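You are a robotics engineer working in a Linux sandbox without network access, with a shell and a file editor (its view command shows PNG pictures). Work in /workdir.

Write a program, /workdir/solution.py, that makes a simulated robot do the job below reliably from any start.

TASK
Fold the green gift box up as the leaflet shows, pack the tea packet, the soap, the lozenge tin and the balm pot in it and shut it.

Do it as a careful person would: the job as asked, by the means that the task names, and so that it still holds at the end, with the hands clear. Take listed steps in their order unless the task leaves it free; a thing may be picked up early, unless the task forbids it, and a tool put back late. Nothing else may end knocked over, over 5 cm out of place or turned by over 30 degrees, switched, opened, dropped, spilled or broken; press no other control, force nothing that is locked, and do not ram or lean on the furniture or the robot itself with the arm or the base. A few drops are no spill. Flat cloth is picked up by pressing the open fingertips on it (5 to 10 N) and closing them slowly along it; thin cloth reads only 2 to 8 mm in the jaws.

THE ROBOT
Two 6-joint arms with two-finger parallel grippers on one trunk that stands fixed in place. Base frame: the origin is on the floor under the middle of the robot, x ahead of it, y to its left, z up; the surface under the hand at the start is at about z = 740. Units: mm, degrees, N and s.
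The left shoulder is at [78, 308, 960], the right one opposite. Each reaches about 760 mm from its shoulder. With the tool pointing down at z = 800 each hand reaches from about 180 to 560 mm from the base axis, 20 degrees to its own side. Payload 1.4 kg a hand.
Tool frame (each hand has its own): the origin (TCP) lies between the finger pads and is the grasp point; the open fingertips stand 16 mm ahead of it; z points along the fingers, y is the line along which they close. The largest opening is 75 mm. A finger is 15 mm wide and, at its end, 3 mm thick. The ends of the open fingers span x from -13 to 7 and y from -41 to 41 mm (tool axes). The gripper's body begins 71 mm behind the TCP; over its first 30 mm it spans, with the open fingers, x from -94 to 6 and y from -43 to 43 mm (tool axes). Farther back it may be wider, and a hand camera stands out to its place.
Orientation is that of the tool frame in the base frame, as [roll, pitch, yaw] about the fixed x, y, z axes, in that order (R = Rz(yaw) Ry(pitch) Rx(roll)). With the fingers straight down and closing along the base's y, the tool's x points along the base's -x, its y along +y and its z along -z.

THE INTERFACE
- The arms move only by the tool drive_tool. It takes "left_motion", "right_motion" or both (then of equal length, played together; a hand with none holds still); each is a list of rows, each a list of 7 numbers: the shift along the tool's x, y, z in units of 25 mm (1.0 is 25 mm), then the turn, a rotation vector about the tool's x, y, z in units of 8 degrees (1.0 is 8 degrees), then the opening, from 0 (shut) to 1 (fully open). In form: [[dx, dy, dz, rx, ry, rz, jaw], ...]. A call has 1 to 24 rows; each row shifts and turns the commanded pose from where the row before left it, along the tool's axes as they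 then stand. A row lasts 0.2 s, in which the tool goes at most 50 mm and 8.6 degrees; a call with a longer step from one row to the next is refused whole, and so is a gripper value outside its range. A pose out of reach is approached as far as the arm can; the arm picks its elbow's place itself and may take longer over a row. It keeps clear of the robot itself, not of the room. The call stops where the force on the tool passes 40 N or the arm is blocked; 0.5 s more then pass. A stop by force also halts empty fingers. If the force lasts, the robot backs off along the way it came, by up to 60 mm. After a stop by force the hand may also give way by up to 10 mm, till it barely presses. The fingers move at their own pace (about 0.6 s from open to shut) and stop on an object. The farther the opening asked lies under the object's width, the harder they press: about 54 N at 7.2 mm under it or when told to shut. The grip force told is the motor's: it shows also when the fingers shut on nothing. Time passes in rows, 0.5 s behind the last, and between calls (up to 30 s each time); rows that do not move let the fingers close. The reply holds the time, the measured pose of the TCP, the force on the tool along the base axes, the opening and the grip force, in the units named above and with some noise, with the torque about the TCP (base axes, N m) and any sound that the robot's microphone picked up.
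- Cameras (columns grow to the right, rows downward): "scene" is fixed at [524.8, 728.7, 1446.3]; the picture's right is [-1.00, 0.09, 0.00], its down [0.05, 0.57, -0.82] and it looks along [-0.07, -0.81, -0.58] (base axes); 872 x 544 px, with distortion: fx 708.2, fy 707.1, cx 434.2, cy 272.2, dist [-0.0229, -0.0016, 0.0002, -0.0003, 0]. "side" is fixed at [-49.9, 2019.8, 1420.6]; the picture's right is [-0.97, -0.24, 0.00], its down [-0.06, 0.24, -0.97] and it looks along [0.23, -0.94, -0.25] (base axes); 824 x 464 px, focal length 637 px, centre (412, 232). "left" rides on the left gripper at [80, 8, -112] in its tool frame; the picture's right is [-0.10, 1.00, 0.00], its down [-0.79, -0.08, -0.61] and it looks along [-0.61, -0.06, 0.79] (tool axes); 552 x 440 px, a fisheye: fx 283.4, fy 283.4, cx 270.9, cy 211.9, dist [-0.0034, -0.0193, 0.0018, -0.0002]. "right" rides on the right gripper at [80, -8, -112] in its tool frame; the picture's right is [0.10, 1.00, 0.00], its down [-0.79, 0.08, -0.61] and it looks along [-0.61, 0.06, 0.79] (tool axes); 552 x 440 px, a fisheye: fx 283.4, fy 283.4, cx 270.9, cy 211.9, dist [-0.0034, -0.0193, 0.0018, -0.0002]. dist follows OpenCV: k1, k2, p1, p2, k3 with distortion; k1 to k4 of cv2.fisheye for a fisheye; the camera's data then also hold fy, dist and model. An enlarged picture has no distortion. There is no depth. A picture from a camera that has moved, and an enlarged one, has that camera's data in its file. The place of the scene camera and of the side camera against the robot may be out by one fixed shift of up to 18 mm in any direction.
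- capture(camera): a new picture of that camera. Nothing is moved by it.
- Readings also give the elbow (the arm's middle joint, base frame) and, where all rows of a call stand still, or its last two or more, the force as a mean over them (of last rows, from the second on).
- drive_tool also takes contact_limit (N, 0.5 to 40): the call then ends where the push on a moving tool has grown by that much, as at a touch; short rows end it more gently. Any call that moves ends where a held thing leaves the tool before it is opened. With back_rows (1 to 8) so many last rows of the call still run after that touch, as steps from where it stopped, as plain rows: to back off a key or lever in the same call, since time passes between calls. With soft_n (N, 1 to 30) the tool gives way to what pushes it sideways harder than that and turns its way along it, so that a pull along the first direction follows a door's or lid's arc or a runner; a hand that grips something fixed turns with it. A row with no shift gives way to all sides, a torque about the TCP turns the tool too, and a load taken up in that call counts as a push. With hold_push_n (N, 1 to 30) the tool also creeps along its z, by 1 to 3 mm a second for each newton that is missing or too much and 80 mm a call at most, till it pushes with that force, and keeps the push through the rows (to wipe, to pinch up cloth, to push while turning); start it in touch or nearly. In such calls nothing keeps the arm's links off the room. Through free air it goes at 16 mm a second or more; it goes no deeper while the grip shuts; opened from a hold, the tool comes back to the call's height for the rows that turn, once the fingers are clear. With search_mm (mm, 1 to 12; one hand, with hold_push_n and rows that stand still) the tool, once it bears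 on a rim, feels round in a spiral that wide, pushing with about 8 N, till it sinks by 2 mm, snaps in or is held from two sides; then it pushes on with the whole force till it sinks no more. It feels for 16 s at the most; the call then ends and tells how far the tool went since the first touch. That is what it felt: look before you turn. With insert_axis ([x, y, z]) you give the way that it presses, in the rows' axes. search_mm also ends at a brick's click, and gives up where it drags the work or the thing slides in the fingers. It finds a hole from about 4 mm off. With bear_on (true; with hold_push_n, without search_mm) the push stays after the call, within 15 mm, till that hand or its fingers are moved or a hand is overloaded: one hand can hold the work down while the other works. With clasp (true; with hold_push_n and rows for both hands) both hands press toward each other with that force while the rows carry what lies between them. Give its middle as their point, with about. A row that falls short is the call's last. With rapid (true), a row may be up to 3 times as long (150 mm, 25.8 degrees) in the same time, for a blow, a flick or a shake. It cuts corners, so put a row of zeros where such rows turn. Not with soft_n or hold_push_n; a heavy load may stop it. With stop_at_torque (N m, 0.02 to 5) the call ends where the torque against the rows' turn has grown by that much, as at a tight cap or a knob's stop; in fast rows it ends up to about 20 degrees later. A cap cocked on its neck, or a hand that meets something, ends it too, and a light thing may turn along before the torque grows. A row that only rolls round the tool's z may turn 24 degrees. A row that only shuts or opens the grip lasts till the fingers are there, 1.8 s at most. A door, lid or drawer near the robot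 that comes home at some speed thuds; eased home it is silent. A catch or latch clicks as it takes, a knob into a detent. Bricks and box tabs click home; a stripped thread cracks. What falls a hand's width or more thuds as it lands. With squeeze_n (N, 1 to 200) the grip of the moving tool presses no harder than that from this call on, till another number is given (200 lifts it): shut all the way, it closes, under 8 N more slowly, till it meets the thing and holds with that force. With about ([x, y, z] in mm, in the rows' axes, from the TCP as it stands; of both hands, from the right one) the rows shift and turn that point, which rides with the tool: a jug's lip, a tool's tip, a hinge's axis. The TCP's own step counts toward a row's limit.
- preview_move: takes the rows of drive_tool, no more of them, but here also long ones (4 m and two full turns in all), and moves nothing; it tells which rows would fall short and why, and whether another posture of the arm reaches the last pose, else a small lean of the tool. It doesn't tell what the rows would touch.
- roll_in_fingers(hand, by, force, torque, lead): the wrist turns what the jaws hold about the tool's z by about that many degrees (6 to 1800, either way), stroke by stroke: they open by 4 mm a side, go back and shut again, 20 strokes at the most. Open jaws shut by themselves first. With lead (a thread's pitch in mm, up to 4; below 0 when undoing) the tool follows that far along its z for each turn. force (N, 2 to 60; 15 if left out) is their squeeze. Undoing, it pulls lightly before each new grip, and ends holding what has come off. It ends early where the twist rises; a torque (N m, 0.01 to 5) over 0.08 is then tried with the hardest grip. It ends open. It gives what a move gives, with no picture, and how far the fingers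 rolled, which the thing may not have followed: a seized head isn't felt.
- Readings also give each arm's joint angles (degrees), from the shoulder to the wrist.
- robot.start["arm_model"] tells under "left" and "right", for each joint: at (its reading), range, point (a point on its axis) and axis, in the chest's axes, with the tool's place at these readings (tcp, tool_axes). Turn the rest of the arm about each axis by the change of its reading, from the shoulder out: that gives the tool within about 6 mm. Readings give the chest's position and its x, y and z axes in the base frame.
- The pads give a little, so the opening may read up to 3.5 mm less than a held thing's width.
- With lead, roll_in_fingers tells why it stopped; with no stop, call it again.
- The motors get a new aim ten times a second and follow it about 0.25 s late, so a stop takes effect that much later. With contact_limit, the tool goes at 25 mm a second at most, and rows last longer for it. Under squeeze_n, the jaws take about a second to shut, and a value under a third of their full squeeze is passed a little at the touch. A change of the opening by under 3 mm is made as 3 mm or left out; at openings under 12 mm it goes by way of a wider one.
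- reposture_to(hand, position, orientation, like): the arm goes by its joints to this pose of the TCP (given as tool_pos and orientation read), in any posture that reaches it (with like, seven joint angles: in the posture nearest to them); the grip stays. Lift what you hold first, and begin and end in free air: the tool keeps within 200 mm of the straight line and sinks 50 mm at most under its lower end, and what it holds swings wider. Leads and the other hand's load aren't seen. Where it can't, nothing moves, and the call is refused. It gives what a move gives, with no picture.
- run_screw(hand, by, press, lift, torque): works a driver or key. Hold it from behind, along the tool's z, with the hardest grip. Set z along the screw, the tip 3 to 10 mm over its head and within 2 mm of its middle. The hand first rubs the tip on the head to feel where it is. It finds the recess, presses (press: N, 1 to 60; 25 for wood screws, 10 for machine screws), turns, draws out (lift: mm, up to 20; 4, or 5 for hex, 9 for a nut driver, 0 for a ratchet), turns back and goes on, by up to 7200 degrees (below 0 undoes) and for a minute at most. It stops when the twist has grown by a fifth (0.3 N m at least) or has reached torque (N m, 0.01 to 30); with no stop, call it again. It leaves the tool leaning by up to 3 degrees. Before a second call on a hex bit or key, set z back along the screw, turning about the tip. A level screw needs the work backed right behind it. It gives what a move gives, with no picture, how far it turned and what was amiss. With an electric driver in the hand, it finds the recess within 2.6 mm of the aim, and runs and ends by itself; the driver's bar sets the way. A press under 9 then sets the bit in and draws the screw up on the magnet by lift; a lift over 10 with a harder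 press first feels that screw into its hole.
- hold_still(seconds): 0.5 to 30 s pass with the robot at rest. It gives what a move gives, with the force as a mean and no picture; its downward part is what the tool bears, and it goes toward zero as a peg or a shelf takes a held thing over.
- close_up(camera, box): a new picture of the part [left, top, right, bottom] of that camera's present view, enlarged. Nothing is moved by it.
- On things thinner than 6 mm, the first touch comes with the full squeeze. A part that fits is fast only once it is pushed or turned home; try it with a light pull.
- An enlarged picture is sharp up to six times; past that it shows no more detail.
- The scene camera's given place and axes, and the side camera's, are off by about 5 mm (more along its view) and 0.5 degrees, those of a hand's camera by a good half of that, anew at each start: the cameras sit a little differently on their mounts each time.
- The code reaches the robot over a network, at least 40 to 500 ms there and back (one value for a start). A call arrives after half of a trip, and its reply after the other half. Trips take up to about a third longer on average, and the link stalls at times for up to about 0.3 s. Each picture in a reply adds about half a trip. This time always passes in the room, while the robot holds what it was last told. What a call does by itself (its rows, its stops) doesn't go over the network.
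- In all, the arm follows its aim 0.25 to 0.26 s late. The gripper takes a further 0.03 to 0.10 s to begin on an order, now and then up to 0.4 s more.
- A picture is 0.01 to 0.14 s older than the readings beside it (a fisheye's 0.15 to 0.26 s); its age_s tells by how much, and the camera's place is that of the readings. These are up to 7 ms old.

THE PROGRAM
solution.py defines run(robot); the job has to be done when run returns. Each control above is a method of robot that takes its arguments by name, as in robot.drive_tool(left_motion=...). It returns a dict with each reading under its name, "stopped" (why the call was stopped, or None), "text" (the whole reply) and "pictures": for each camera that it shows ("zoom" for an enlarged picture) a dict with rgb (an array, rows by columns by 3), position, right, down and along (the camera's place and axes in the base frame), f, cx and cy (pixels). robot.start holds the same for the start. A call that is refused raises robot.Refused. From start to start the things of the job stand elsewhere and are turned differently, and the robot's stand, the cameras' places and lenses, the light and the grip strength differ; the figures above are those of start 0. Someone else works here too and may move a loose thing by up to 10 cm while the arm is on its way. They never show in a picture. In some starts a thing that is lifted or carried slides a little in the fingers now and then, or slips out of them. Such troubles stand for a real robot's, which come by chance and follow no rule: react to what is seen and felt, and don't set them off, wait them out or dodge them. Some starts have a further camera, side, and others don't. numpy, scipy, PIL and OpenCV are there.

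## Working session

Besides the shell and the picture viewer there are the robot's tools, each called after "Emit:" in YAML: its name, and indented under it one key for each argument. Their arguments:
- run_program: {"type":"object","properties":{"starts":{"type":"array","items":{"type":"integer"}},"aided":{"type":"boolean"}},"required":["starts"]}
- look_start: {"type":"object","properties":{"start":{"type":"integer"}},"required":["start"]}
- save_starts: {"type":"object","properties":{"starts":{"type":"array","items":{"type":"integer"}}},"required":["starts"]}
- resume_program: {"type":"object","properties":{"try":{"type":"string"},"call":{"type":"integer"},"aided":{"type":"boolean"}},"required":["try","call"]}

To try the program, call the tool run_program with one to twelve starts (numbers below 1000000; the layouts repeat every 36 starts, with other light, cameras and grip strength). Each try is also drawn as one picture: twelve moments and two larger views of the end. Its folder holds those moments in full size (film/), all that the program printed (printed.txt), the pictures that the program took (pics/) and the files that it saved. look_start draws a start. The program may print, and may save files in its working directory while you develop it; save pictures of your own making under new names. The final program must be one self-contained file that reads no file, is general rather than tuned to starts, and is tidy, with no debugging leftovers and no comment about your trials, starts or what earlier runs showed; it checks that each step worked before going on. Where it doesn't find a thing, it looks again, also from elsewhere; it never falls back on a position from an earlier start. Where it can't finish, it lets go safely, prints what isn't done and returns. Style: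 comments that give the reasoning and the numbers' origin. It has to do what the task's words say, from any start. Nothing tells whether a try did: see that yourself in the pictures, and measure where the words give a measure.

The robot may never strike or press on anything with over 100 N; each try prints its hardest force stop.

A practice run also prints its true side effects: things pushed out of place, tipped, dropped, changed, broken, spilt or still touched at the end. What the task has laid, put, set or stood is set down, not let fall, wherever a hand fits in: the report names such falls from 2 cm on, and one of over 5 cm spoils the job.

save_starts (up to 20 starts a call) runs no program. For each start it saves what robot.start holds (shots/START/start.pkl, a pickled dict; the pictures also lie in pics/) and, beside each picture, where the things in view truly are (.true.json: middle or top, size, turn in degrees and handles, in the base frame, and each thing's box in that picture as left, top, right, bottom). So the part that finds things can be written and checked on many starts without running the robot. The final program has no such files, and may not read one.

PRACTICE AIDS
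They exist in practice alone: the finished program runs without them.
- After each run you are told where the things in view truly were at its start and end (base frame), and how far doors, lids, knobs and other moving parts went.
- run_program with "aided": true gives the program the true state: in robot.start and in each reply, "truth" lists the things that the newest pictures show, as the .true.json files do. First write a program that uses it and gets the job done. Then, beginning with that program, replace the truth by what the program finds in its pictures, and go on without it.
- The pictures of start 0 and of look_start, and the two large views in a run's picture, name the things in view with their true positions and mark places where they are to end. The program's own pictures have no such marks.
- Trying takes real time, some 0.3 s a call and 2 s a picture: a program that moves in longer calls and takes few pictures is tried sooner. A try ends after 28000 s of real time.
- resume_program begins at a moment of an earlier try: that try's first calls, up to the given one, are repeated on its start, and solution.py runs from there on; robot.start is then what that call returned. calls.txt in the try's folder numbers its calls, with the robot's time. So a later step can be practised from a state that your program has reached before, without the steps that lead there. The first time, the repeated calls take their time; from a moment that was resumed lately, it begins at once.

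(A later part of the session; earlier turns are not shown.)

```bash
cd /workdir && cat src/a_core.py
```

```text
"""Fold the gift box, pack the four goods and shut it."""
from collections import namedtuple

import cv2
import numpy as np
from scipy.optimize import least_squares
from scipy.spatial.transform import Rotation

TABLE = 740.0   # height of the table top, from the task
HALF = 0.8      # half the card's thickness: the jaws read 1.6 mm on it
UP = np.array([0.0, 0.0, 1.0])


class Trouble(Exception):
    """A step could not be done; the text says which."""


# --------------------------------------------------------------------------
# Poses (4 x 4 matrices; mm and degrees)
# --------------------------------------------------------------------------

def unit(v):
    v = np.asarray(v, float)
    return v / (np.linalg.norm(v, axis=-1, keepdims=True) + 1e-12)


def sin(degrees):
    return np.sin(np.radians(degrees))


def cos(degrees):
    return np.cos(np.radians(degrees))


def acos(value):
    return np.degrees(np.arccos(np.clip(value, -1, 1)))


def asin(value):
    return 90 - acos(value)


def heading(x, y):
    return np.degrees(np.arctan2(y, x))


def wrap(degrees, period=360.0):
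    return (degrees + period / 2) % period - period / 2


def shift(x, y, z):
    pose = np.eye(4)
    pose[:3, 3] = x, y, z
    return pose


def turn(vector, about=(0, 0, 0)):
    """The turn by a rotation vector about a point."""
    pose = np.eye(4)
    pose[:3, :3] = cv2.Rodrigues(np.radians(np.asarray(vector, float)))[0]
    pose[:3, 3] = about - pose[:3, :3] @ about
    return pose


def turn_of(pose):
    return Rotation.from_matrix(pose[:3, :3]).as_rotvec(degrees=True)


def frame(x, y, z, origin=(0, 0, 0)):
    """The pose with these axes, made square since given axes are rounded."""
    u, _, v = np.linalg.svd(np.column_stack([x, y, z]))
    pose = shift(*origin)
    pose[:3, :3] = u @ v
    return pose


def inv(pose):
    return np.linalg.inv(pose)


def apply(pose, points):
    return np.asarray(points, float) @ pose[:3, :3].T + pose[:3, 3]


def between(a, b, part):
    pose = a @ turn(turn_of(inv(a) @ b) * part)
    pose[:3, 3] += (b - a)[:3, 3] * part
    return pose


def gap(a, b):
    """Distance and angle between two poses."""
    return np.linalg.norm((b - a)[:3, 3]), np.linalg.norm(turn_of(inv(a) @ b))


def nudge(values, about=(0, 0, 0)):
    """A small shift (first three values) and turn (last three)."""
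    return shift(*values[:3]) @ turn(values[3:], about)


def twists(points, directions):
    """Per degree about each axis: how the origin shifts, and the turn in radians."""
    spin = np.radians(np.atleast_2d(directions))
    return np.hstack([np.cross(points, spin), spin])


def nudge_twists(about):
    return np.vstack([np.eye(3, 6), twists(about, np.eye(3))])


# --------------------------------------------------------------------------
# The arms
# --------------------------------------------------------------------------

TIP = np.array([3.0, 0.0, 16.0])   # foremost point of the rounded fingertips
WIDE = 75.0                        # largest opening
WORK = np.array([400.0, -200.0, TABLE])   # any point amid the work: pivot of corrections

# A point of a path: the tool's true pose, the opening (None: as before), and
# the force that the point `at` of the tool is to exert there.
Way = namedtuple("Way", "pose jaw force at", defaults=(None, (0, 0, 0), TIP))


def placed(pose, way):
    """A way point that is given in the axes of `pose`, in the axes outside it."""
    return way._replace(pose=pose @ way.pose, force=pose[:3, :3] @ way.force)


def lifted(way, height):
    """The way point in free air that far above a given one."""
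    return Way(shift(0, 0, height) @ way.pose, way.jaw, at=way.at)


class Arm:
    """One arm: its kinematics, its errors, and what it was last told."""

    JOINTS = [0, 1, 3, 4, 5, 6]   # the third of the seven readings is always zero
    # Nm per radian, from the joints' lag against the force read while pressing:
    # 80 and 10 in the motors, less a tenth for the links' own give.
    STIFFNESS = np.array([73.0, 73, 72, 9.5, 8.8, 8.8])
    # Degrees by which friction leaves each joint short of its command.
    FRICTION = np.array([0.2, 0.35, 0.3, 0.3, 0.2, 0.25])
    # Facing ahead with the upper arm upright and the hand straight down.
    SQUARE = np.array([0.0, 0, 90, 90, 90, 0])

    def __init__(self, name, start):
        self.name = name
        model = start["arm_model"][name]
        chest = np.round(start["chest position"])
        self.home = np.array(model["at"])[self.JOINTS]
        self.limits = np.array(model["range"], float)[self.JOINTS].T
        self.limits[0, 2] = 24   # the elbow is straight at 14; keep some bend in hand
        self.points = np.array(model["point"])[self.JOINTS] + chest
        self.axes = unit(np.array(model["axis"])[self.JOINTS])
        self.tool = frame(*model["tool_axes"], np.array(model["tcp"]) + chest)
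        tool, (_, shoulder, elbow, wrist, cross, _), axes = self.chain(self.SQUARE)
        self.mirror = np.sign(axes[0, 2])   # the left arm's joints count the other way round
        self.shoulder = shoulder - self.points[0]
        self.links = np.linalg.norm(elbow - shoulder), np.linalg.norm(wrist - elbow), wrist[2] - cross[2]
        self.crook = heading(*(wrist - elbow)[::2])
        self.cross = apply(inv(tool), wrist - UP * self.links[2])   # where the last two axes meet
        self.offsets = np.zeros(6)   # true joint angles less their readings
        self.footing = np.eye(4)     # what is left of the error beside those
        self.sag = np.zeros(6)       # steady lag of the joints in free air
        self.note(start)
        self.restart()
        self.jaw = min(WIDE, self.width)

    def chain(self, joints):
        """The tool's pose, and a point and the direction of each joint's axis."""
        pose, points, axes = np.eye(4), [], []
        for point, axis, angle in zip(self.points, self.axes, joints - self.home):
            points.append(apply(pose, point))
            axes.append(pose[:3, :3] @ axis)
            pose = pose @ turn(axis * angle, point)
        return pose @ self.tool, np.array(points), np.array(axes)

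    def solve(self, pose):
        """Joint angles for a pose, or for a stack of them, whatever their limits."""
        upper, fore, drop = self.links
        x, y, z = (pose[..., :3, :3] @ self.cross + pose[..., :3, 3] - self.points[0]).T
        facing = heading(x, y)
        ahead = Rotation.from_rotvec(np.multiply.outer(-facing, UP), degrees=True)
        pitch, lean, roll = (ahead * Rotation.from_matrix(pose[..., :3, :3] * [-1, 1, -1])
                             ).as_euler("YXZ", degrees=True).T
        out = np.hypot(x, y) + drop * sin(pitch) - self.shoulder[0]
        up = z + drop * cos(pitch) - self.shoulder[2]
        bend = acos((out ** 2 + up ** 2 - upper ** 2 - fore ** 2) / (2 * upper * fore))
        lift = heading(up, out) - heading(upper + fore * cos(bend), fore * sin(bend))
        elbow = bend + self.crook
        return np.stack([self.mirror * facing, lift, elbow, pitch - lift - elbow + 180,
                         90 - self.mirror * lean, -self.mirror * roll], -1)

    def note(self, reply):
        """Take in the readings of a reply."""
        self.reading = shift(*reply[self.name + "_tool_pos"])
        self.reading[:3, :3] = Rotation.from_euler(
            "xyz", reply[self.name + "_orientation"], degrees=True).as_matrix()
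        self.joints = self.solve(self.reading)
        self.width = reply[self.name + "_gripper_width"]
        self.grip = reply[self.name + "_finger_force"]
        self.force = np.array(reply[self.name + "_wrist_force"])

    def restart(self):
        """At the start and after a stop the commanded pose is the measured one."""
        self.command = self.reading
        self.drag = np.zeros(6)   # the friction that the command makes up for
        self.way = Way(self.pose)

    @property
    def pose(self):
        return self.footing @ self.chain(self.joints + self.offsets)[0]

    def posture(self, pose):
        """The joints' readings at which the tool truly has a pose."""
        return self.solve(inv(self.footing) @ pose) - self.offsets

    def levers(self, way):
        """Each joint's torque (N m) per newton along each axis."""
        pose, points, axes = self.chain(self.solve(way.pose))
        return np.cross(axes, apply(pose, way.at) - points) / 1000

    def strain(self, way):
        """The joints are springs: degrees to command beyond their place for a force."""
        return np.degrees(self.levers(way) @ way.force / self.STIFFNESS)

    @property
    def lag(self):
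        """From the working point of the tool to where it should be."""
        return apply(self.way.pose, self.way.at) - apply(self.pose, self.way.at)

    def missing_force(self):
        """The force that the lag stands for."""
        levers = self.levers(self.way)
        return np.linalg.solve(1000 * levers.T / self.STIFFNESS @ levers + 0.5 * np.eye(3), self.lag)

    def margin(self, joints):
        """Degrees to the nearest limit of a joint."""
        return np.minimum(joints - self.limits[0], self.limits[1] - joints).min(-1)

    def reaches(self, *ways):
        return all(self.margin(self.posture(way.pose) + strain) > 3
                   for way in ways for strain in (0, self.strain(way)))

    def outward(self, point):
        """The level direction from this arm's shoulder to a point."""
        return unit((point - self.points[0]) * [1, 1, 0])

    def aim(self, way):
        """Go on to a way point; gives the pose to command for it."""
        joints = self.posture(way.pose)
        self.drag = np.clip(self.drag + joints - self.posture(self.way.pose), -self.FRICTION, self.FRICTION)
        self.way, self.jaw = way, way.jaw
        return self.chain(np.clip(joints + self.strain(way) + self.drag + self.sag, *self.limits))[0]

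    def steps(self, ways, speed, spin):
        """Way points one row apart, at most `speed` mm and `spin` degrees."""
        last, steps = self.way._replace(jaw=self.jaw), []
        for way in ways:
            way = way._replace(jaw=last.jaw if way.jaw is None else way.jaw)
            far, angle = gap(last.pose, way.pose)
            # The joints take up a load at different paces: over 6 N a row the tip skids.
            push = np.linalg.norm(np.subtract(way.force, last.force))
            count = max(1, int(np.ceil(max(far / speed, angle / spin, push / 6) - 1e-6)))
            for part in np.arange(1, count + 1) / count:
                steps.append(Way(between(last.pose, way.pose, part), *(
                    np.multiply(a, 1 - part) + np.multiply(b, part) for a, b in zip(last[1:], way[1:]))))
            last = way
        return steps


class Rig:
    """Moves the arms along paths given as true poses."""

    def __init__(self, robot):
        self.robot = robot
        self.left, self.right = (Arm(name, robot.start) for name in ("left", "right"))
        self.arms = (self.left, self.right)
        self.heard = ""   # the text of the last move's replies, for the sounds in it

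    def note(self, reply):
        for arm in self.arms:
            arm.note(reply)
        self.heard += reply["text"]

    def move(self, arm, *ways, **options):
        return self.move_both({arm: ways}, **options)

    def move_both(self, paths, speed=40.0, spin=8.0, **options):
        """Play the arms' paths together. False where the move was stopped."""
        self.heard = ""
        steps = {arm: arm.steps(ways, speed, spin) for arm, ways in paths.items()}
        rows = {arm: [] for arm in paths}
        for index in range(max(map(len, steps.values()))):
            aims = {arm: arm.aim(ways[min(index, len(ways) - 1)]) for arm, ways in steps.items()}
            # The interface refuses rows of over 50 mm or 8.6 degrees.
            parts = 1 + int(max(np.divide(gap(arm.command, aims[arm]), (49, 8.5)).max()
                                for arm in paths))
            for arm in paths:
                for left in range(parts, 0, -1):
                    pose = between(arm.command, aims[arm], 1 / left)
                    step, arm.command = inv(arm.command) @ pose, pose
                    row = np.r_[step[:3, 3] / 25, turn_of(step) / 8, np.clip(arm.jaw / WIDE, 0, 1)]
                    rows[arm].append(row.tolist())
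        for first in range(0, len(rows[arm]), 24):
            motions = {arm.name + "_motion": rows[arm][first:first + 24] for arm in paths}
            reply = self.robot.drive_tool(**motions, **options)
            self.note(reply)
            if reply["stopped"] or "out of reach" in reply["text"]:
                for arm in paths:
                    arm.restart()
                return False
        return True

    def follow(self, arm, *ways, most=4.0, **options):
        """Keep to a path under an unknown load, making up for up to `most` N of it as it shows."""
        for way in ways:
            for _ in range(4):
                if not self.move(arm, way._replace(force=way.force + arm.load), **options):
                    return False
                arm.load = arm.load + 0.7 * arm.missing_force()
                arm.load *= most / max(most, np.linalg.norm(arm.load))
                if np.linalg.norm(arm.lag) < 6:
                    break
        return True

    def settle(self, arm, within=1.5):
        """In free air: take out what the tool still lies off its way point."""
        for _ in range(2):
            if gap(arm.pose, arm.way.pose)[0] < within:
                return
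            arm.sag = np.clip(arm.sag + 0.7 * (arm.posture(arm.way.pose) - arm.joints), -2, 2)
            self.move(arm, arm.way)

    def route(self, arm, goal, height):
        """Way points up to `height`, across and down to the goal."""
        if arm.margin(arm.posture(goal.pose)) < 0:
            raise Trouble(f"the {arm.name} hand does not reach {np.round(goal.pose[:3, 3])}")
        ends = [shift(0, 0, max(0.0, height - pose[2, 3])) @ pose for pose in (arm.way.pose, goal.pose)]
        here, there = map(arm.solve, ends)
        ways = [Way(ends[0])] if ends[0][2, 3] > arm.way.pose[2, 3] + 1 else []
        # Turning as the joints would keeps the wrist's roll within its range.
        count = 1 + int(np.abs(there - here).max() / 40)
        for part in np.arange(1, count + 1) / count:
            pose = arm.chain(here + (there - here) * part)[0]
            pose[:3, 3] = between(*ends, part)[:3, 3]
            ways.append(Way(pose, goal.jaw))
        return ways + [goal]
```

```bash
cd /workdir && cat src/b_box.py src/c_see.py
```

```text
# --------------------------------------------------------------------------
# The blank
# --------------------------------------------------------------------------
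# Its own axes: origin amid the base, y toward the lid, z up. The outlines were
# measured in close-ups of the flat blank. A fold's angle is 0 when flat and 90
# in the finished box.

Panel = namedtuple("Panel", "parent hinge out outline")


def make_panels():
    """Each panel's parent, the middle of its fold, the way it points, its outline."""
    def both(half):
        return half + [(-x, y) for x, y in half[::-1]]

    panels = {
        "base": (None, (0, 0), (1, 0), both([(86.3, -75.6), (86.3, 75.6)])),
        "front": ("base", (0, -75.6), (0, -1), both([(87.2, -124), (87.2, -75.6)])),
        "top": ("front", (0, -124), (0, -1), both([(84.3, -130), (84.3, -124)])),
        "inner": ("top", (0, -130), (0, -1), both(
            [(28.7, -176.7), (31, -179.4), (63, -179.4), (65.3, -176.7), (80.5, -176.7),
             (84.3, -130)])),
        "back": ("base", (0, 75.6), (0, 1), both([(87.2, 75.6), (87.2, 124.3)])),
        "lid": ("back", (0, 124.3), (0, 1), both([(82.4, 124.3), (82.4, 267.3)])),
        "tuck": ("lid", (0, 267.3), (0, 1), both([(77.4, 267.3), (66.5, 308.6)])),
    }
    for side, s in (("right ", 1), ("left ", -1)):
        for name, parent, (x, y), out, outline in (
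            ("side", "base", (86.3, 0), (s, 0),
             [(86.3, -72.7), (134.6, -72.7), (134.6, 72.7), (86.3, 72.7)]),
            ("front ear", side + "side", (110, -72.7), (0, -1),
             [(88.4, -132.8), (123, -132.8), (132.5, -113.7), (132.5, -72.7), (88.4, -72.7)]),
            ("back ear", side + "side", (110, 72.7), (0, 1),
             [(88.4, 72.7), (132.5, 72.7), (132.5, 108.5), (123, 127.8), (88.4, 127.8)]),
            ("wing", "lid", (82.4, 210), (s, 0),
             [(82.4, 130), (88, 132), (95, 137), (104, 146), (115, 160), (124.4, 175),
              (124.4, 245.3), (82.4, 260.6)]),
        ):
            panels[side + name] = (parent, (s * x, y), out, [(s * u, v) for u, v in outline][::s])
    return {name: Panel(parent, np.r_[hinge, 0.0], np.r_[out, 0.0], np.array(outline, float))
            for name, (parent, hinge, out, outline) in panels.items()}


PANELS = make_panels()
NAMES = list(PANELS)
FOLDS = NAMES[1:]
# The two slots in the base, clockwise since they are holes.
SLOTS = [np.array([(a, -72.2), (a, -67.8), (b, -67.8), (b, -72.2)])
         for a, b in ((30, 63), (-63, -30))]


def lineage(name):
    """The folds between the base and a panel."""
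    return [] if name == "base" else lineage(PANELS[name].parent) + [name]


MOVED_BY = np.array([[fold in lineage(name) for fold in FOLDS] for name in NAMES])


def within(outline, points):
    """Which points lie inside a polygon."""
    a, b = outline, np.roll(outline, -1, 0)
    x, y = points[:, 0, None], points[:, 1, None]
    across = (a[:, 1] > y) != (b[:, 1] > y)
    reach = a[:, 0] + (b[:, 0] - a[:, 0]) * (y - a[:, 1]) / (b[:, 1] - a[:, 1] + 1e-12)
    return (across & (x < reach)).sum(1) % 2 == 1


def cut_edges(spacing=4.0):
    """Points on all cut edges of the flat blank, their outward normals and panels."""
    points, normals, owners = [], [], []
    for owner, outline in [*enumerate(p.outline for p in PANELS.values()), *((0, s) for s in SLOTS)]:
        for a, b in zip(outline, np.roll(outline, -1, 0)):
            count = int((np.linalg.norm(b - a) - 2) / spacing)
            along = unit(b - a)
            for k in range(count):
                points.append([*((a + b) / 2 + along * spacing * (k - (count - 1) / 2)), 0])
                normals.append([along[1], -along[0], 0])
                owners.append(owner)
    points, normals, owners = map(np.array, (points, normals, owners))
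    beside = points + 0.3 * normals
    joined = (np.any([within(panel.outline, beside) for panel in PANELS.values()], 0)
              & ~np.any([within(slot, beside) for slot in SLOTS], 0))
    return points[~joined], normals[~joined], owners[~joined]


EDGE_POINTS, EDGE_NORMALS, EDGE_OWNERS = cut_edges()


def panel_poses(pose, angles):
    """For each panel, the pose that takes its flat outline to where it is."""
    poses = {"base": pose}
    for name, angle in zip(FOLDS, angles):
        panel = PANELS[name]
        poses[name] = poses[panel.parent] @ turn(np.cross(panel.out, UP) * angle, panel.hinge)
    return np.array(list(poses.values()))


def showing_edges(poses, eye, focal, chosen):
    """Of the chosen edge points, those at which green ends as seen from `eye`.

    That is where no panel hides the point, and either no panel lies behind it
    or the card's brown core shows at least a pixel wide. Gives the points, the
    directions along their edges, and their indices.
    """
    index = np.flatnonzero(chosen)
    own = poses[EDGE_OWNERS[index]]
    points = np.einsum("nij,nj->ni", own[:, :3, :3], EDGE_POINTS[index]) + own[:, :3, 3]
    normals = np.einsum("nij,nj->ni", own[:, :3, :3], EDGE_NORMALS[index])
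    sight = unit(eye - points)
    slant = (own[:, :3, 2] * sight).sum(1)
    faces = own[:, :3, 2] * np.sign(slant)[:, None]
    points = points + HALF * faces
    per_mm = focal / np.linalg.norm(eye - points, axis=1)
    core = 2 * HALF * (normals * sight).sum(1) * per_mm > 1
    along = np.cross(faces, normals)
    beside = points + unit(np.cross(along, sight)) * (2 / per_mm)[:, None]
    hidden = np.abs(slant) < 0.1   # a face seen edge-on shows no green
    backed = np.zeros(len(index), bool)
    for k, (pose, panel) in enumerate(zip(poses, PANELS.values())):
        start, ends = (eye - pose[:3, 3]) @ pose[:3, :3], (beside - pose[:3, 3]) @ pose[:3, :3]
        part = start[2] / (start[2] - ends[:, 2] + 1e-9)
        hit = within(panel.outline, start + (ends - start) * part[:, None])
        hit &= (part > 0) & (EDGE_OWNERS[index] != k)
        hidden |= hit & (part < 1.01)
        backed |= hit
    shows = ~hidden & (core | ~backed)
    return points[shows], along[shows], index[shows]


# --------------------------------------------------------------------------
# Pictures
# --------------------------------------------------------------------------

# One open finger's outline in its hand's picture, as lines in tool axes with the
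# number of points to take on each; averaged from pictures of both hands.
FINGER_LINES = [((6.7, 57.3, -45.7), (6.1, 44.2, -12.9), 10),
                ((6.1, 44.2, -12.9), (5.5, 40.2, 12.8), 8),
                ((4.9, 39.6, 15.7), (4.3, 38.0, 15.9), 3),
                ((2.5, 37.5, 15.9), (-7.4, 37.0, 13.7), 3),
                ((-7.4, 37.0, 13.7), (-41.1, 38.1, -28.2), 12)]


def corners(xs, ys, zs):
    return [(x, y, z) for x in xs for y in ys for z in zs]


def hand_parts(width):
    """Corners (tool axes) of the two fingers, the gripper's body and the wrist."""
    fingers = [corners((-9, 6), (s * width / 2, s * (width / 2 + 3)), [16])
               + corners((-62, 7), (s * width / 2, s * (width / 2 + 23)), (-54, -70)) for s in (1, -1)]
    return [np.array(part, float) for part in (
        *fingers, corners((-100, 7), (-62, 62), (-70, -90)),
        corners((-85, 0), (-42, 42), (-90, -260)))]


class Picture:
    """A picture and its lens. `pose` is the camera's as given, until it is corrected."""

    DIRECTIONS = 12   # edge directions told apart

    def __init__(self, data, arm=None):
        self.data, self.arm = data, arm
        self.rgb = np.asarray(data["rgb"], np.float32)
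        self.given = frame(data["right"], data["down"], data["along"], data["position"])
        self.pose = self.given
        self.clear = np.ones(self.rgb.shape[:2], np.uint8)   # 0 where the robot is in the way
        self.green = cv2.GaussianBlur(self.rgb[..., 1] - self.rgb[..., 0], (0, 0), 0.6)
        # The card has a fifth to a third more green than red; wood has less.
        self.card = ((self.green > 0.14 * self.rgb[..., 1] + 2)
                     & (self.rgb[..., 1] > 0.95 * self.rgb[..., 2]))

    def pixels(self, points, pose=None):
        """Columns and rows at which points of the base frame show."""
        pose = self.pose if pose is None else pose
        x, y, z = np.moveaxis((points - pose[:3, 3]) @ pose[:3, :3], -1, 0)
        data = self.data
        k = data.get("dist")
        if data.get("model") == "fisheye":
            off = np.hypot(x, y) + 1e-9
            angle = np.minimum(np.arctan2(off, z), 1.7)
            scale = angle * np.polyval([*k[3::-1], 1], angle ** 2) / off
        else:
            scale = 1 / np.maximum(z, 1.0)
            if k is not None:
                scale *= np.polyval([k[1], k[0], 1], np.minimum((x * x + y * y) * scale ** 2, 2))
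        return np.stack([data["f"] * x * scale + data["cx"] - 0.5,
                         data.get("fy", data["f"]) * y * scale + data["cy"] - 0.5], -1)

    def per_mm(self, points):
        return self.data["f"] / np.linalg.norm(points - self.pose[:3, 3], axis=-1)

    def edge_pixels(self, points, along, pose=None):
        """Where edge points show, and the edges' normals in the picture."""
        at = self.pixels(points, pose)
        run = unit(self.pixels(points + 0.1 * along, pose) - at)
        return at, np.stack([-run[..., 1], run[..., 0]], -1)

    @staticmethod
    def sample(image, at):
        """The image at a grid of pixels, 0 outside it."""
        at = at.astype(np.float32)
        return cv2.remap(image, at[..., 0], at[..., 1], cv2.INTER_LINEAR)

    def cells(self, at):
        """Rows and columns for looking pixels up; what is outside goes to the border."""
        size = self.clear.shape
        return tuple(np.clip(np.round(at[..., 1 - k]), 0, size[k] - 1).astype(int) for k in (0, 1))

    def mask_robot(self, arms):
        """Mark the border and what the hands and forearms hide."""
        self.clear[:] = 1
        for arm in arms:
            pose = arm.pose
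            _, points, _ = arm.chain(arm.joints + arm.offsets)
            cube = np.array(corners(*[(-35, 35)] * 3))
            links = [np.vstack([points[k] + cube, points[k + 1] + cube]) for k in (1, 2)]
            for part in [apply(pose, part) for part in hand_parts(arm.width)] + links:
                # Midpoints too, since a fisheye bends straight edges.
                part = ((part[:, None] + part) / 2).reshape(-1, 3)
                part = part[unit(part - self.pose[:3, 3]) @ self.pose[:3, 2] > 0.1]
                if len(part) > 2:
                    cv2.fillConvexPoly(self.clear, cv2.convexHull(self.pixels(part).astype(np.int32)), 0)
        if self.data.get("model") == "fisheye":
            rows, columns = np.indices(self.clear.shape)
            # The corners beyond this radius are black.
            self.clear[np.hypot(columns - self.data["cx"], rows - self.data["cy"]) > self.data["f"]] = 0
        self.clear = cv2.erode(self.clear, np.ones((9, 9)), borderValue=0)

    def map_edges(self):
        """For each direction, every pixel's distance to where green ends that way."""
        near = np.ones((5, 5), np.uint8)
        level = np.maximum(cv2.dilate(self.green, near), 6) / (cv2.dilate(np.uint8(self.card), near) + 1e-6)
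        fall = [-cv2.Sobel(self.green, cv2.CV_32F, *order) / 8 / level for order in ((1, 0), (0, 1))]
        # An edge loses at least a sixth of the green from one pixel to the next.
        edges = cv2.Canny(*(np.int16(1000 * np.clip(f, -5, 5)) for f in fall), 130, 190, L2gradient=True) > 0
        facing = heading(*fall)
        step = 360 / self.DIRECTIONS
        self.distances = np.array([
            cv2.distanceTransform(np.uint8(~(edges & (np.abs(wrap(facing - k * step)) < step))), cv2.DIST_L2, 3)
            for k in range(self.DIRECTIONS)])

    def edge_distance(self, at, normals):
        """Distance to the nearest like edge, and whether the place can be seen."""
        direction = np.round(heading(normals[..., 0], normals[..., 1]) * self.DIRECTIONS / 360)
        cells = self.cells(at)
        return self.distances[(direction.astype(int) % self.DIRECTIONS, *cells)], self.clear[cells] > 0

    def steepest_fall(self, image, at, normals, reach):
        """Along each normal: where the image falls most, and its values before and after."""
        steps = np.arange(-reach - 1.5, reach + 1.6, 0.25)
        profile = self.sample(image, at[:, None] + normals[:, None] * steps[:, None])
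        fall = cv2.blur(profile[:, 3:-9] - profile[:, 9:-3], (3, 1))
        best, rows = fall.argmax(1), np.arange(len(at))
        return steps[6:-6][best], profile[rows, best], profile[rows, best + 12]


def find_mount(picture, mount):
    """A hand camera's true place on its hand, from the outline of the open fingers.

    None where they do not stand out dark against what lies behind them.
    """
    points, along = [], []
    for a, b, count in FINGER_LINES:
        points += [np.add(a, np.subtract(b, a) * (k + 0.5) / count) for k in range(count)]
        along += [unit(np.subtract(b, a))] * count
    points = np.vstack([points, np.multiply(points, (1, -1, 1))])
    along = np.vstack([along, np.multiply(along, (-1, 1, -1))])
    darkness, error = -picture.rgb.max(2), np.zeros(6)
    for reach in (22, 12, 6, 3, 2):
        at, normals = picture.edge_pixels(points, along, mount @ nudge(error))
        offset, inside, outside = picture.steepest_fall(darkness, at, normals, reach)
        found, sharp = at + normals * offset[:, None], outside < 1.2 * inside - 3

        def misses(values):
            miss = ((picture.pixels(points, mount @ nudge(values)) - found) * normals).sum(1)
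            return np.r_[miss * sharp, values[:3] / 8, values[3:] / 0.6]

        fit = least_squares(misses, error, loss="cauchy", f_scale=max(0.5, reach / 5))
        error = fit.x
    return mount @ nudge(error) if np.mean(sharp & (np.abs(fit.fun[:-6]) < 1)) > 0.8 else None


# --------------------------------------------------------------------------
# Following the blank, and the arms' errors along with it
# --------------------------------------------------------------------------

class Tracker:
    """A Kalman filter that is fed the blank's edges as the cameras show them.

    The hands lie up to 15 mm and 5 degrees off their readings. The blank is a
    known shape on a known plane, so every picture of it also tells about those
    errors, and they are part of the state.
    """

    PLACE = slice(0, 3)     # the base's x, y and heading
    ANGLES = slice(3, 17)   # the folds
    SCENE = slice(17, 23)   # the scene camera's shift and turn
    # For each arm: six joint offsets, six values of passing play, its footing.
    ARMS = {"left": 23, "right": 41}
    PLAY = np.array([0.2, 0.2, 0.25, 0.4, 0.4, 0.4])   # scatter between pictures, degrees

    def __init__(self, rig):
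        self.rig = rig
        self.state = np.zeros(59)
        arm = np.r_[[1.0, 1.5, 2, 2, 2.5, 2], self.PLAY, [2.0] * 3, [0.4] * 3]
        self.spread = np.diag(np.r_[[20.0, 20, 4], [0.3] * 14, [12.0] * 3, [0.5] * 3, arm, arm] ** 2)
        pictures = rig.robot.start["pictures"]
        self.given_mounts = {arm.name: inv(arm.reading) @ Picture(pictures[arm.name]).given
                             for arm in rig.arms}
        self.mounts = {}

    @property
    def pose(self):
        x, y, yaw = self.state[self.PLACE]
        return shift(x, y, TABLE + HALF) @ turn(UP * yaw)

    def poses(self):
        return panel_poses(self.pose, self.state[self.ANGLES])

    def angle(self, fold):
        return self.state[3 + FOLDS.index(fold)]

    def doubt(self, fold):
        return np.sqrt(self.spread.diagonal()[3 + FOLDS.index(fold)])

    def fold_frame(self, fold):
        """Origin amid the fold, y along it, x the way its flap points when flat."""
        panel = PANELS[fold]
        return (self.poses()[NAMES.index(panel.parent)]
                @ frame(panel.out, np.cross(UP, panel.out), UP, panel.hinge))

    def forget(self, first, values, doubts):
        part = slice(first, first + len(values))
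        self.state[part] = values
        self.spread[part, :] = self.spread[:, part] = 0
        self.spread[part, part] = np.diag(np.square(doubts))

    def expect(self, fold, angle=None, doubt=3.0):
        """Say what a fold's angle should be after a move (None: as it was)."""
        self.forget(3 + FOLDS.index(fold), [self.angle(fold) if angle is None else angle], [doubt])

    def expect_place(self, pose=None, doubt=8.0):
        """Say where the base should be after a move (None: where it was)."""
        pose = self.pose if pose is None else pose
        self.forget(0, [*pose[:2, 3], heading(*pose[:2, 0])], [doubt, doubt, doubt / 3])

    def place_cameras(self, *pictures):
        """Pass the state on to the arms and the pictures.

        Each picture also learns which part of the state moves its camera, and how.
        """
        for arm in self.rig.arms:
            errors = self.state[self.ARMS[arm.name]:]
            arm.offsets, arm.footing = errors[:6] + errors[6:12], nudge(errors[12:18], WORK)
        for picture in pictures:
            arm = picture.arm
            if arm is None:
                picture.pose = nudge(self.state[self.SCENE], picture.given[:3, 3]) @ picture.given
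                picture.part, picture.twists = self.SCENE, nudge_twists(picture.pose[:3, 3])
                continue
            given = self.given_mounts[arm.name]
            joints = arm.solve(picture.given @ inv(given))
            tool, points, axes = arm.chain(joints + arm.offsets)
            picture.pose = arm.footing @ tool @ self.mounts.get(arm.name, given)
            picture.part = slice(self.ARMS[arm.name], self.ARMS[arm.name] + 18)
            picture.twists = np.vstack([twists(points, axes)] * 2 + [nudge_twists(WORK)])

    def prepare(self, data, arm=None):
        picture = Picture(data, arm)
        if arm and arm.name not in self.mounts and arm.width > WIDE - 0.6:
            mount = find_mount(picture, self.given_mounts[arm.name])
            if mount is not None:
                self.mounts[arm.name] = mount
        self.place_cameras(picture)
        picture.mask_robot(self.rig.arms)
        return picture

    def capture(self, arm=None):
        """A new picture from an arm's camera, or else from the scene camera."""
        name = arm.name if arm else "scene"
        return self.prepare(self.rig.robot.capture(camera=name)["pictures"][name], arm)

    def close_up(self, points):
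        """The part of the scene camera's view that holds the points, enlarged."""
        whole = Picture(self.rig.robot.start["pictures"]["scene"])
        self.place_cameras(whole)
        at, size = whole.pixels(points), np.array(whole.clear.shape[::-1])
        low = np.clip(at.min(0) - 20, 0, size - 60)
        box = [int(v) for v in (*low, *np.clip(at.max(0) + 20, low + 50, size - 1))]
        return self.prepare(self.rig.robot.close_up(camera="scene", box=box)["pictures"]["zoom"])

    def outline(self):
        """All corners of all panels."""
        return np.vstack([apply(pose, np.c_[panel.outline, np.zeros(len(panel.outline))])
                          for pose, panel in zip(self.poses(), PANELS.values())])

    def look(self, *arms, scene=False):
        """Take pictures and learn from them. False where they do not fit the blank."""
        pictures = [self.capture(arm) for arm in arms]
        return self.learn(pictures + [self.close_up(self.outline())] if scene else pictures)

    def edges(self, picture, chosen=True):
        return showing_edges(self.poses(), picture.pose[:3, 3], picture.data["f"],
                             np.broadcast_to(chosen, len(EDGE_OWNERS)))

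    def find_flat_blank(self, picture):
        """Match the flat outline to the green in a plan view. Gives the share that fits."""
        cell = 5.0
        x, y = np.meshgrid(np.arange(-250, 1150, cell), np.arange(-950, 950, cell))
        at = picture.pixels(np.stack([x, y, np.full_like(x, TABLE)], -1))
        # Green speaks for the blank, bare table against it, hidden places say nothing.
        plan = picture.sample(np.float32(np.where(picture.card, 1, -1) * picture.clear), at)
        best = (-np.inf,)
        for yaw in range(0, 360, 3):
            stencil = np.zeros((131, 131), np.float32)
            for panel in PANELS.values():
                outline = panel.outline @ turn(UP * yaw)[:2, :2].T / cell + 65
                cv2.fillPoly(stencil, [np.int32(np.round(outline))], 1)
            _, score, _, (column, row) = cv2.minMaxLoc(cv2.matchTemplate(plan, stencil, cv2.TM_CCORR))
            best = max(best, (score / stencil.sum(), x[0, column + 65], y[row + 65, 0], yaw))
        self.forget(0, best[1:], [15, 15, 3])
        return best[0]

    def search_place(self, pictures, chosen, reach):
        """Slide and turn the model over the table to where most chosen edges agree."""
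        steps = np.linspace(-1, 1, 13)
        slides = np.array(corners(steps, steps, [0.0]))
        while reach > 2:
            turns = [turn(UP * step * reach / 3, self.pose[:3, 3]) for step in steps]
            # Where the edges leave a choice, the smaller change wins.
            scores = -2 * (np.square(slides).sum(1) + np.square(steps)[:, None])
            for picture in pictures:
                points, along, _ = self.edges(picture, chosen)
                normals = picture.edge_pixels(points, along)[1]
                slack = 1.5 + reach / 5 * picture.per_mm(points)
                for row, turned in zip(scores, turns):
                    distance, clear = picture.edge_distance(
                        picture.pixels(apply(turned, points) + reach * slides[:, None]), normals)
                    row += (np.maximum(0, 1 - distance / slack) * clear).sum(1)
            spin, slide = np.unravel_index(scores.argmax(), scores.shape)
            self.state[self.PLACE] += reach * np.r_[slides[slide, :2], steps[spin] / 3]
            reach /= 4

    def search_angle(self, pictures, k, chosen, doubt):
        """Swing fold k to where most of the chosen edges agree."""
        expected, step = self.state[3 + k], max(1.0, doubt / 8)
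        best = (-np.inf, expected)
        for angle in np.arange(max(-20, expected - 3 * doubt), min(170, expected + 3 * doubt), step):
            self.state[3 + k] = angle
            score = -((angle - expected) / doubt) ** 2
            for picture in pictures:
                points, along, _ = self.edges(picture, chosen)
                distance, clear = picture.edge_distance(*picture.edge_pixels(points, along))
                slack = 1.5 + (1 + step / 2) * picture.per_mm(points)
                score += (np.maximum(-0.2, 1 - distance / slack) * clear).sum()
            best = max(best, (score, angle))
        self.state[3 + k] = best[1]

    def measure(self, picture, reach):
        """Pixels from the model's edges to the picture's (nan: none), their slopes and panels."""
        points, along, index = self.edges(picture)
        at, normals = picture.edge_pixels(points, along)
        seen = picture.clear[picture.cells(at)] > 0
        points, index, at, normals = points[seen], index[seen], at[seen], normals[seen]
        slope = np.zeros((len(points), len(self.state)))
        if not seen.any():
            return np.zeros(0), slope, index
        offset, inside, outside = picture.steepest_fall(picture.green, at, normals, reach)
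        offset[(inside < 5) | (outside > 0.5 * inside)] = np.nan
        pull = np.stack([((picture.pixels(points + 0.1 * e) - at) * normals).sum(1) * 10
                         for e in np.eye(3)], 1)
        wrench = np.hstack([pull, np.cross(points, pull)])
        folds = np.array([self.fold_frame(fold) for fold in FOLDS])
        slope[:, self.PLACE] = wrench @ nudge_twists(self.pose[:3, 3])[[0, 1, 5]].T
        slope[:, self.ANGLES] = (wrench @ twists(folds[:, :3, 3], -folds[:, :3, 1]).T
                                 * MOVED_BY[EDGE_OWNERS[index]])
        slope[:, picture.part] = -wrench @ picture.twists.T
        return offset, slope, EDGE_OWNERS[index]

    def fit(self, pictures):
        """Move the state to the pictures. Gives its new spread, and for each panel
        how many of its edge points should show and how many do."""
        self.place_cameras(*pictures)
        before, weight = self.state.copy(), np.linalg.inv(self.spread)

        # Coarse: the place from the panels that are known, then the others in turn.
        doubts = np.sqrt(self.spread.diagonal()[self.ANGLES])
        unsure = doubts > 4
        drift, camera = np.eye(len(self.state), 2), pictures[0].twists
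        drift[pictures[0].part] = -(camera[:, :3] + np.cross(camera[:, 3:], self.pose[:3, 3]))[:, :2]
        reach = 3 * np.sqrt((drift.T @ self.spread @ drift).diagonal().max())
        self.search_place(pictures, ~(MOVED_BY & unsure).any(1)[EDGE_OWNERS], max(reach, 6))
        for k in np.flatnonzero(unsure):
            unsure[k] = False
            panels = MOVED_BY[:, k] & ~(MOVED_BY & unsure).any(1)
            self.search_angle(pictures, k, panels[EDGE_OWNERS], doubts[k])

        # Fine: Gauss-Newton steps on the distances to the edges, in pixels.
        for reach in (8, 6, 4, 3, 2, 2, 2):
            offset, slope, owners = map(np.concatenate, zip(*(self.measure(p, reach) for p in pictures)))
            trust = np.nan_to_num(1 / (1 + (offset / (reach / 3)) ** 2))
            total = weight + slope.T @ (slope * trust[:, None])
            self.state += np.linalg.solve(
                total, slope.T @ np.nan_to_num(trust * offset) + weight @ (before - self.state))
            self.place_cameras(*pictures)
        return (np.linalg.inv(total), np.bincount(owners, minlength=len(NAMES)),
                np.bincount(owners, np.abs(offset) < 1.2, len(NAMES)))

    def learn(self, pictures):
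        """Learn from pictures. False, with nothing changed, where they do not fit the blank."""
        for picture in pictures:
            picture.map_edges()
            if picture.arm:
                self.forget(self.ARMS[picture.arm.name] + 6, np.zeros(6), self.PLAY)
        state, spread = self.state.copy(), self.spread.copy()
        best, doubted = None, set()
        while True:
            after, shown, found = self.fit(pictures)
            if best is None or found.sum() > best[3].sum() + 3:
                best = self.state, after, shown, found
            # A panel whose edges are missing is not where it was thought to be.
            missing = {fold for fold, n, k in zip(FOLDS, shown[1:], found[1:]) if n >= 8 and k < 0.45 * n}
            self.state = state.copy()
            if missing <= doubted or found.sum() < 0.3 * shown.sum():
                break
            doubted |= missing
            for fold in doubted:
                self.expect(fold, doubt=35)
        fits = best[3].sum() >= max(25, 0.55 * best[2].sum())
        self.state, self.spread = best[:2] if fits else (state, spread)
        self.agreement = int(best[3].sum()), int(best[2].sum())
        self.place_cameras(*pictures)
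        return fits
```

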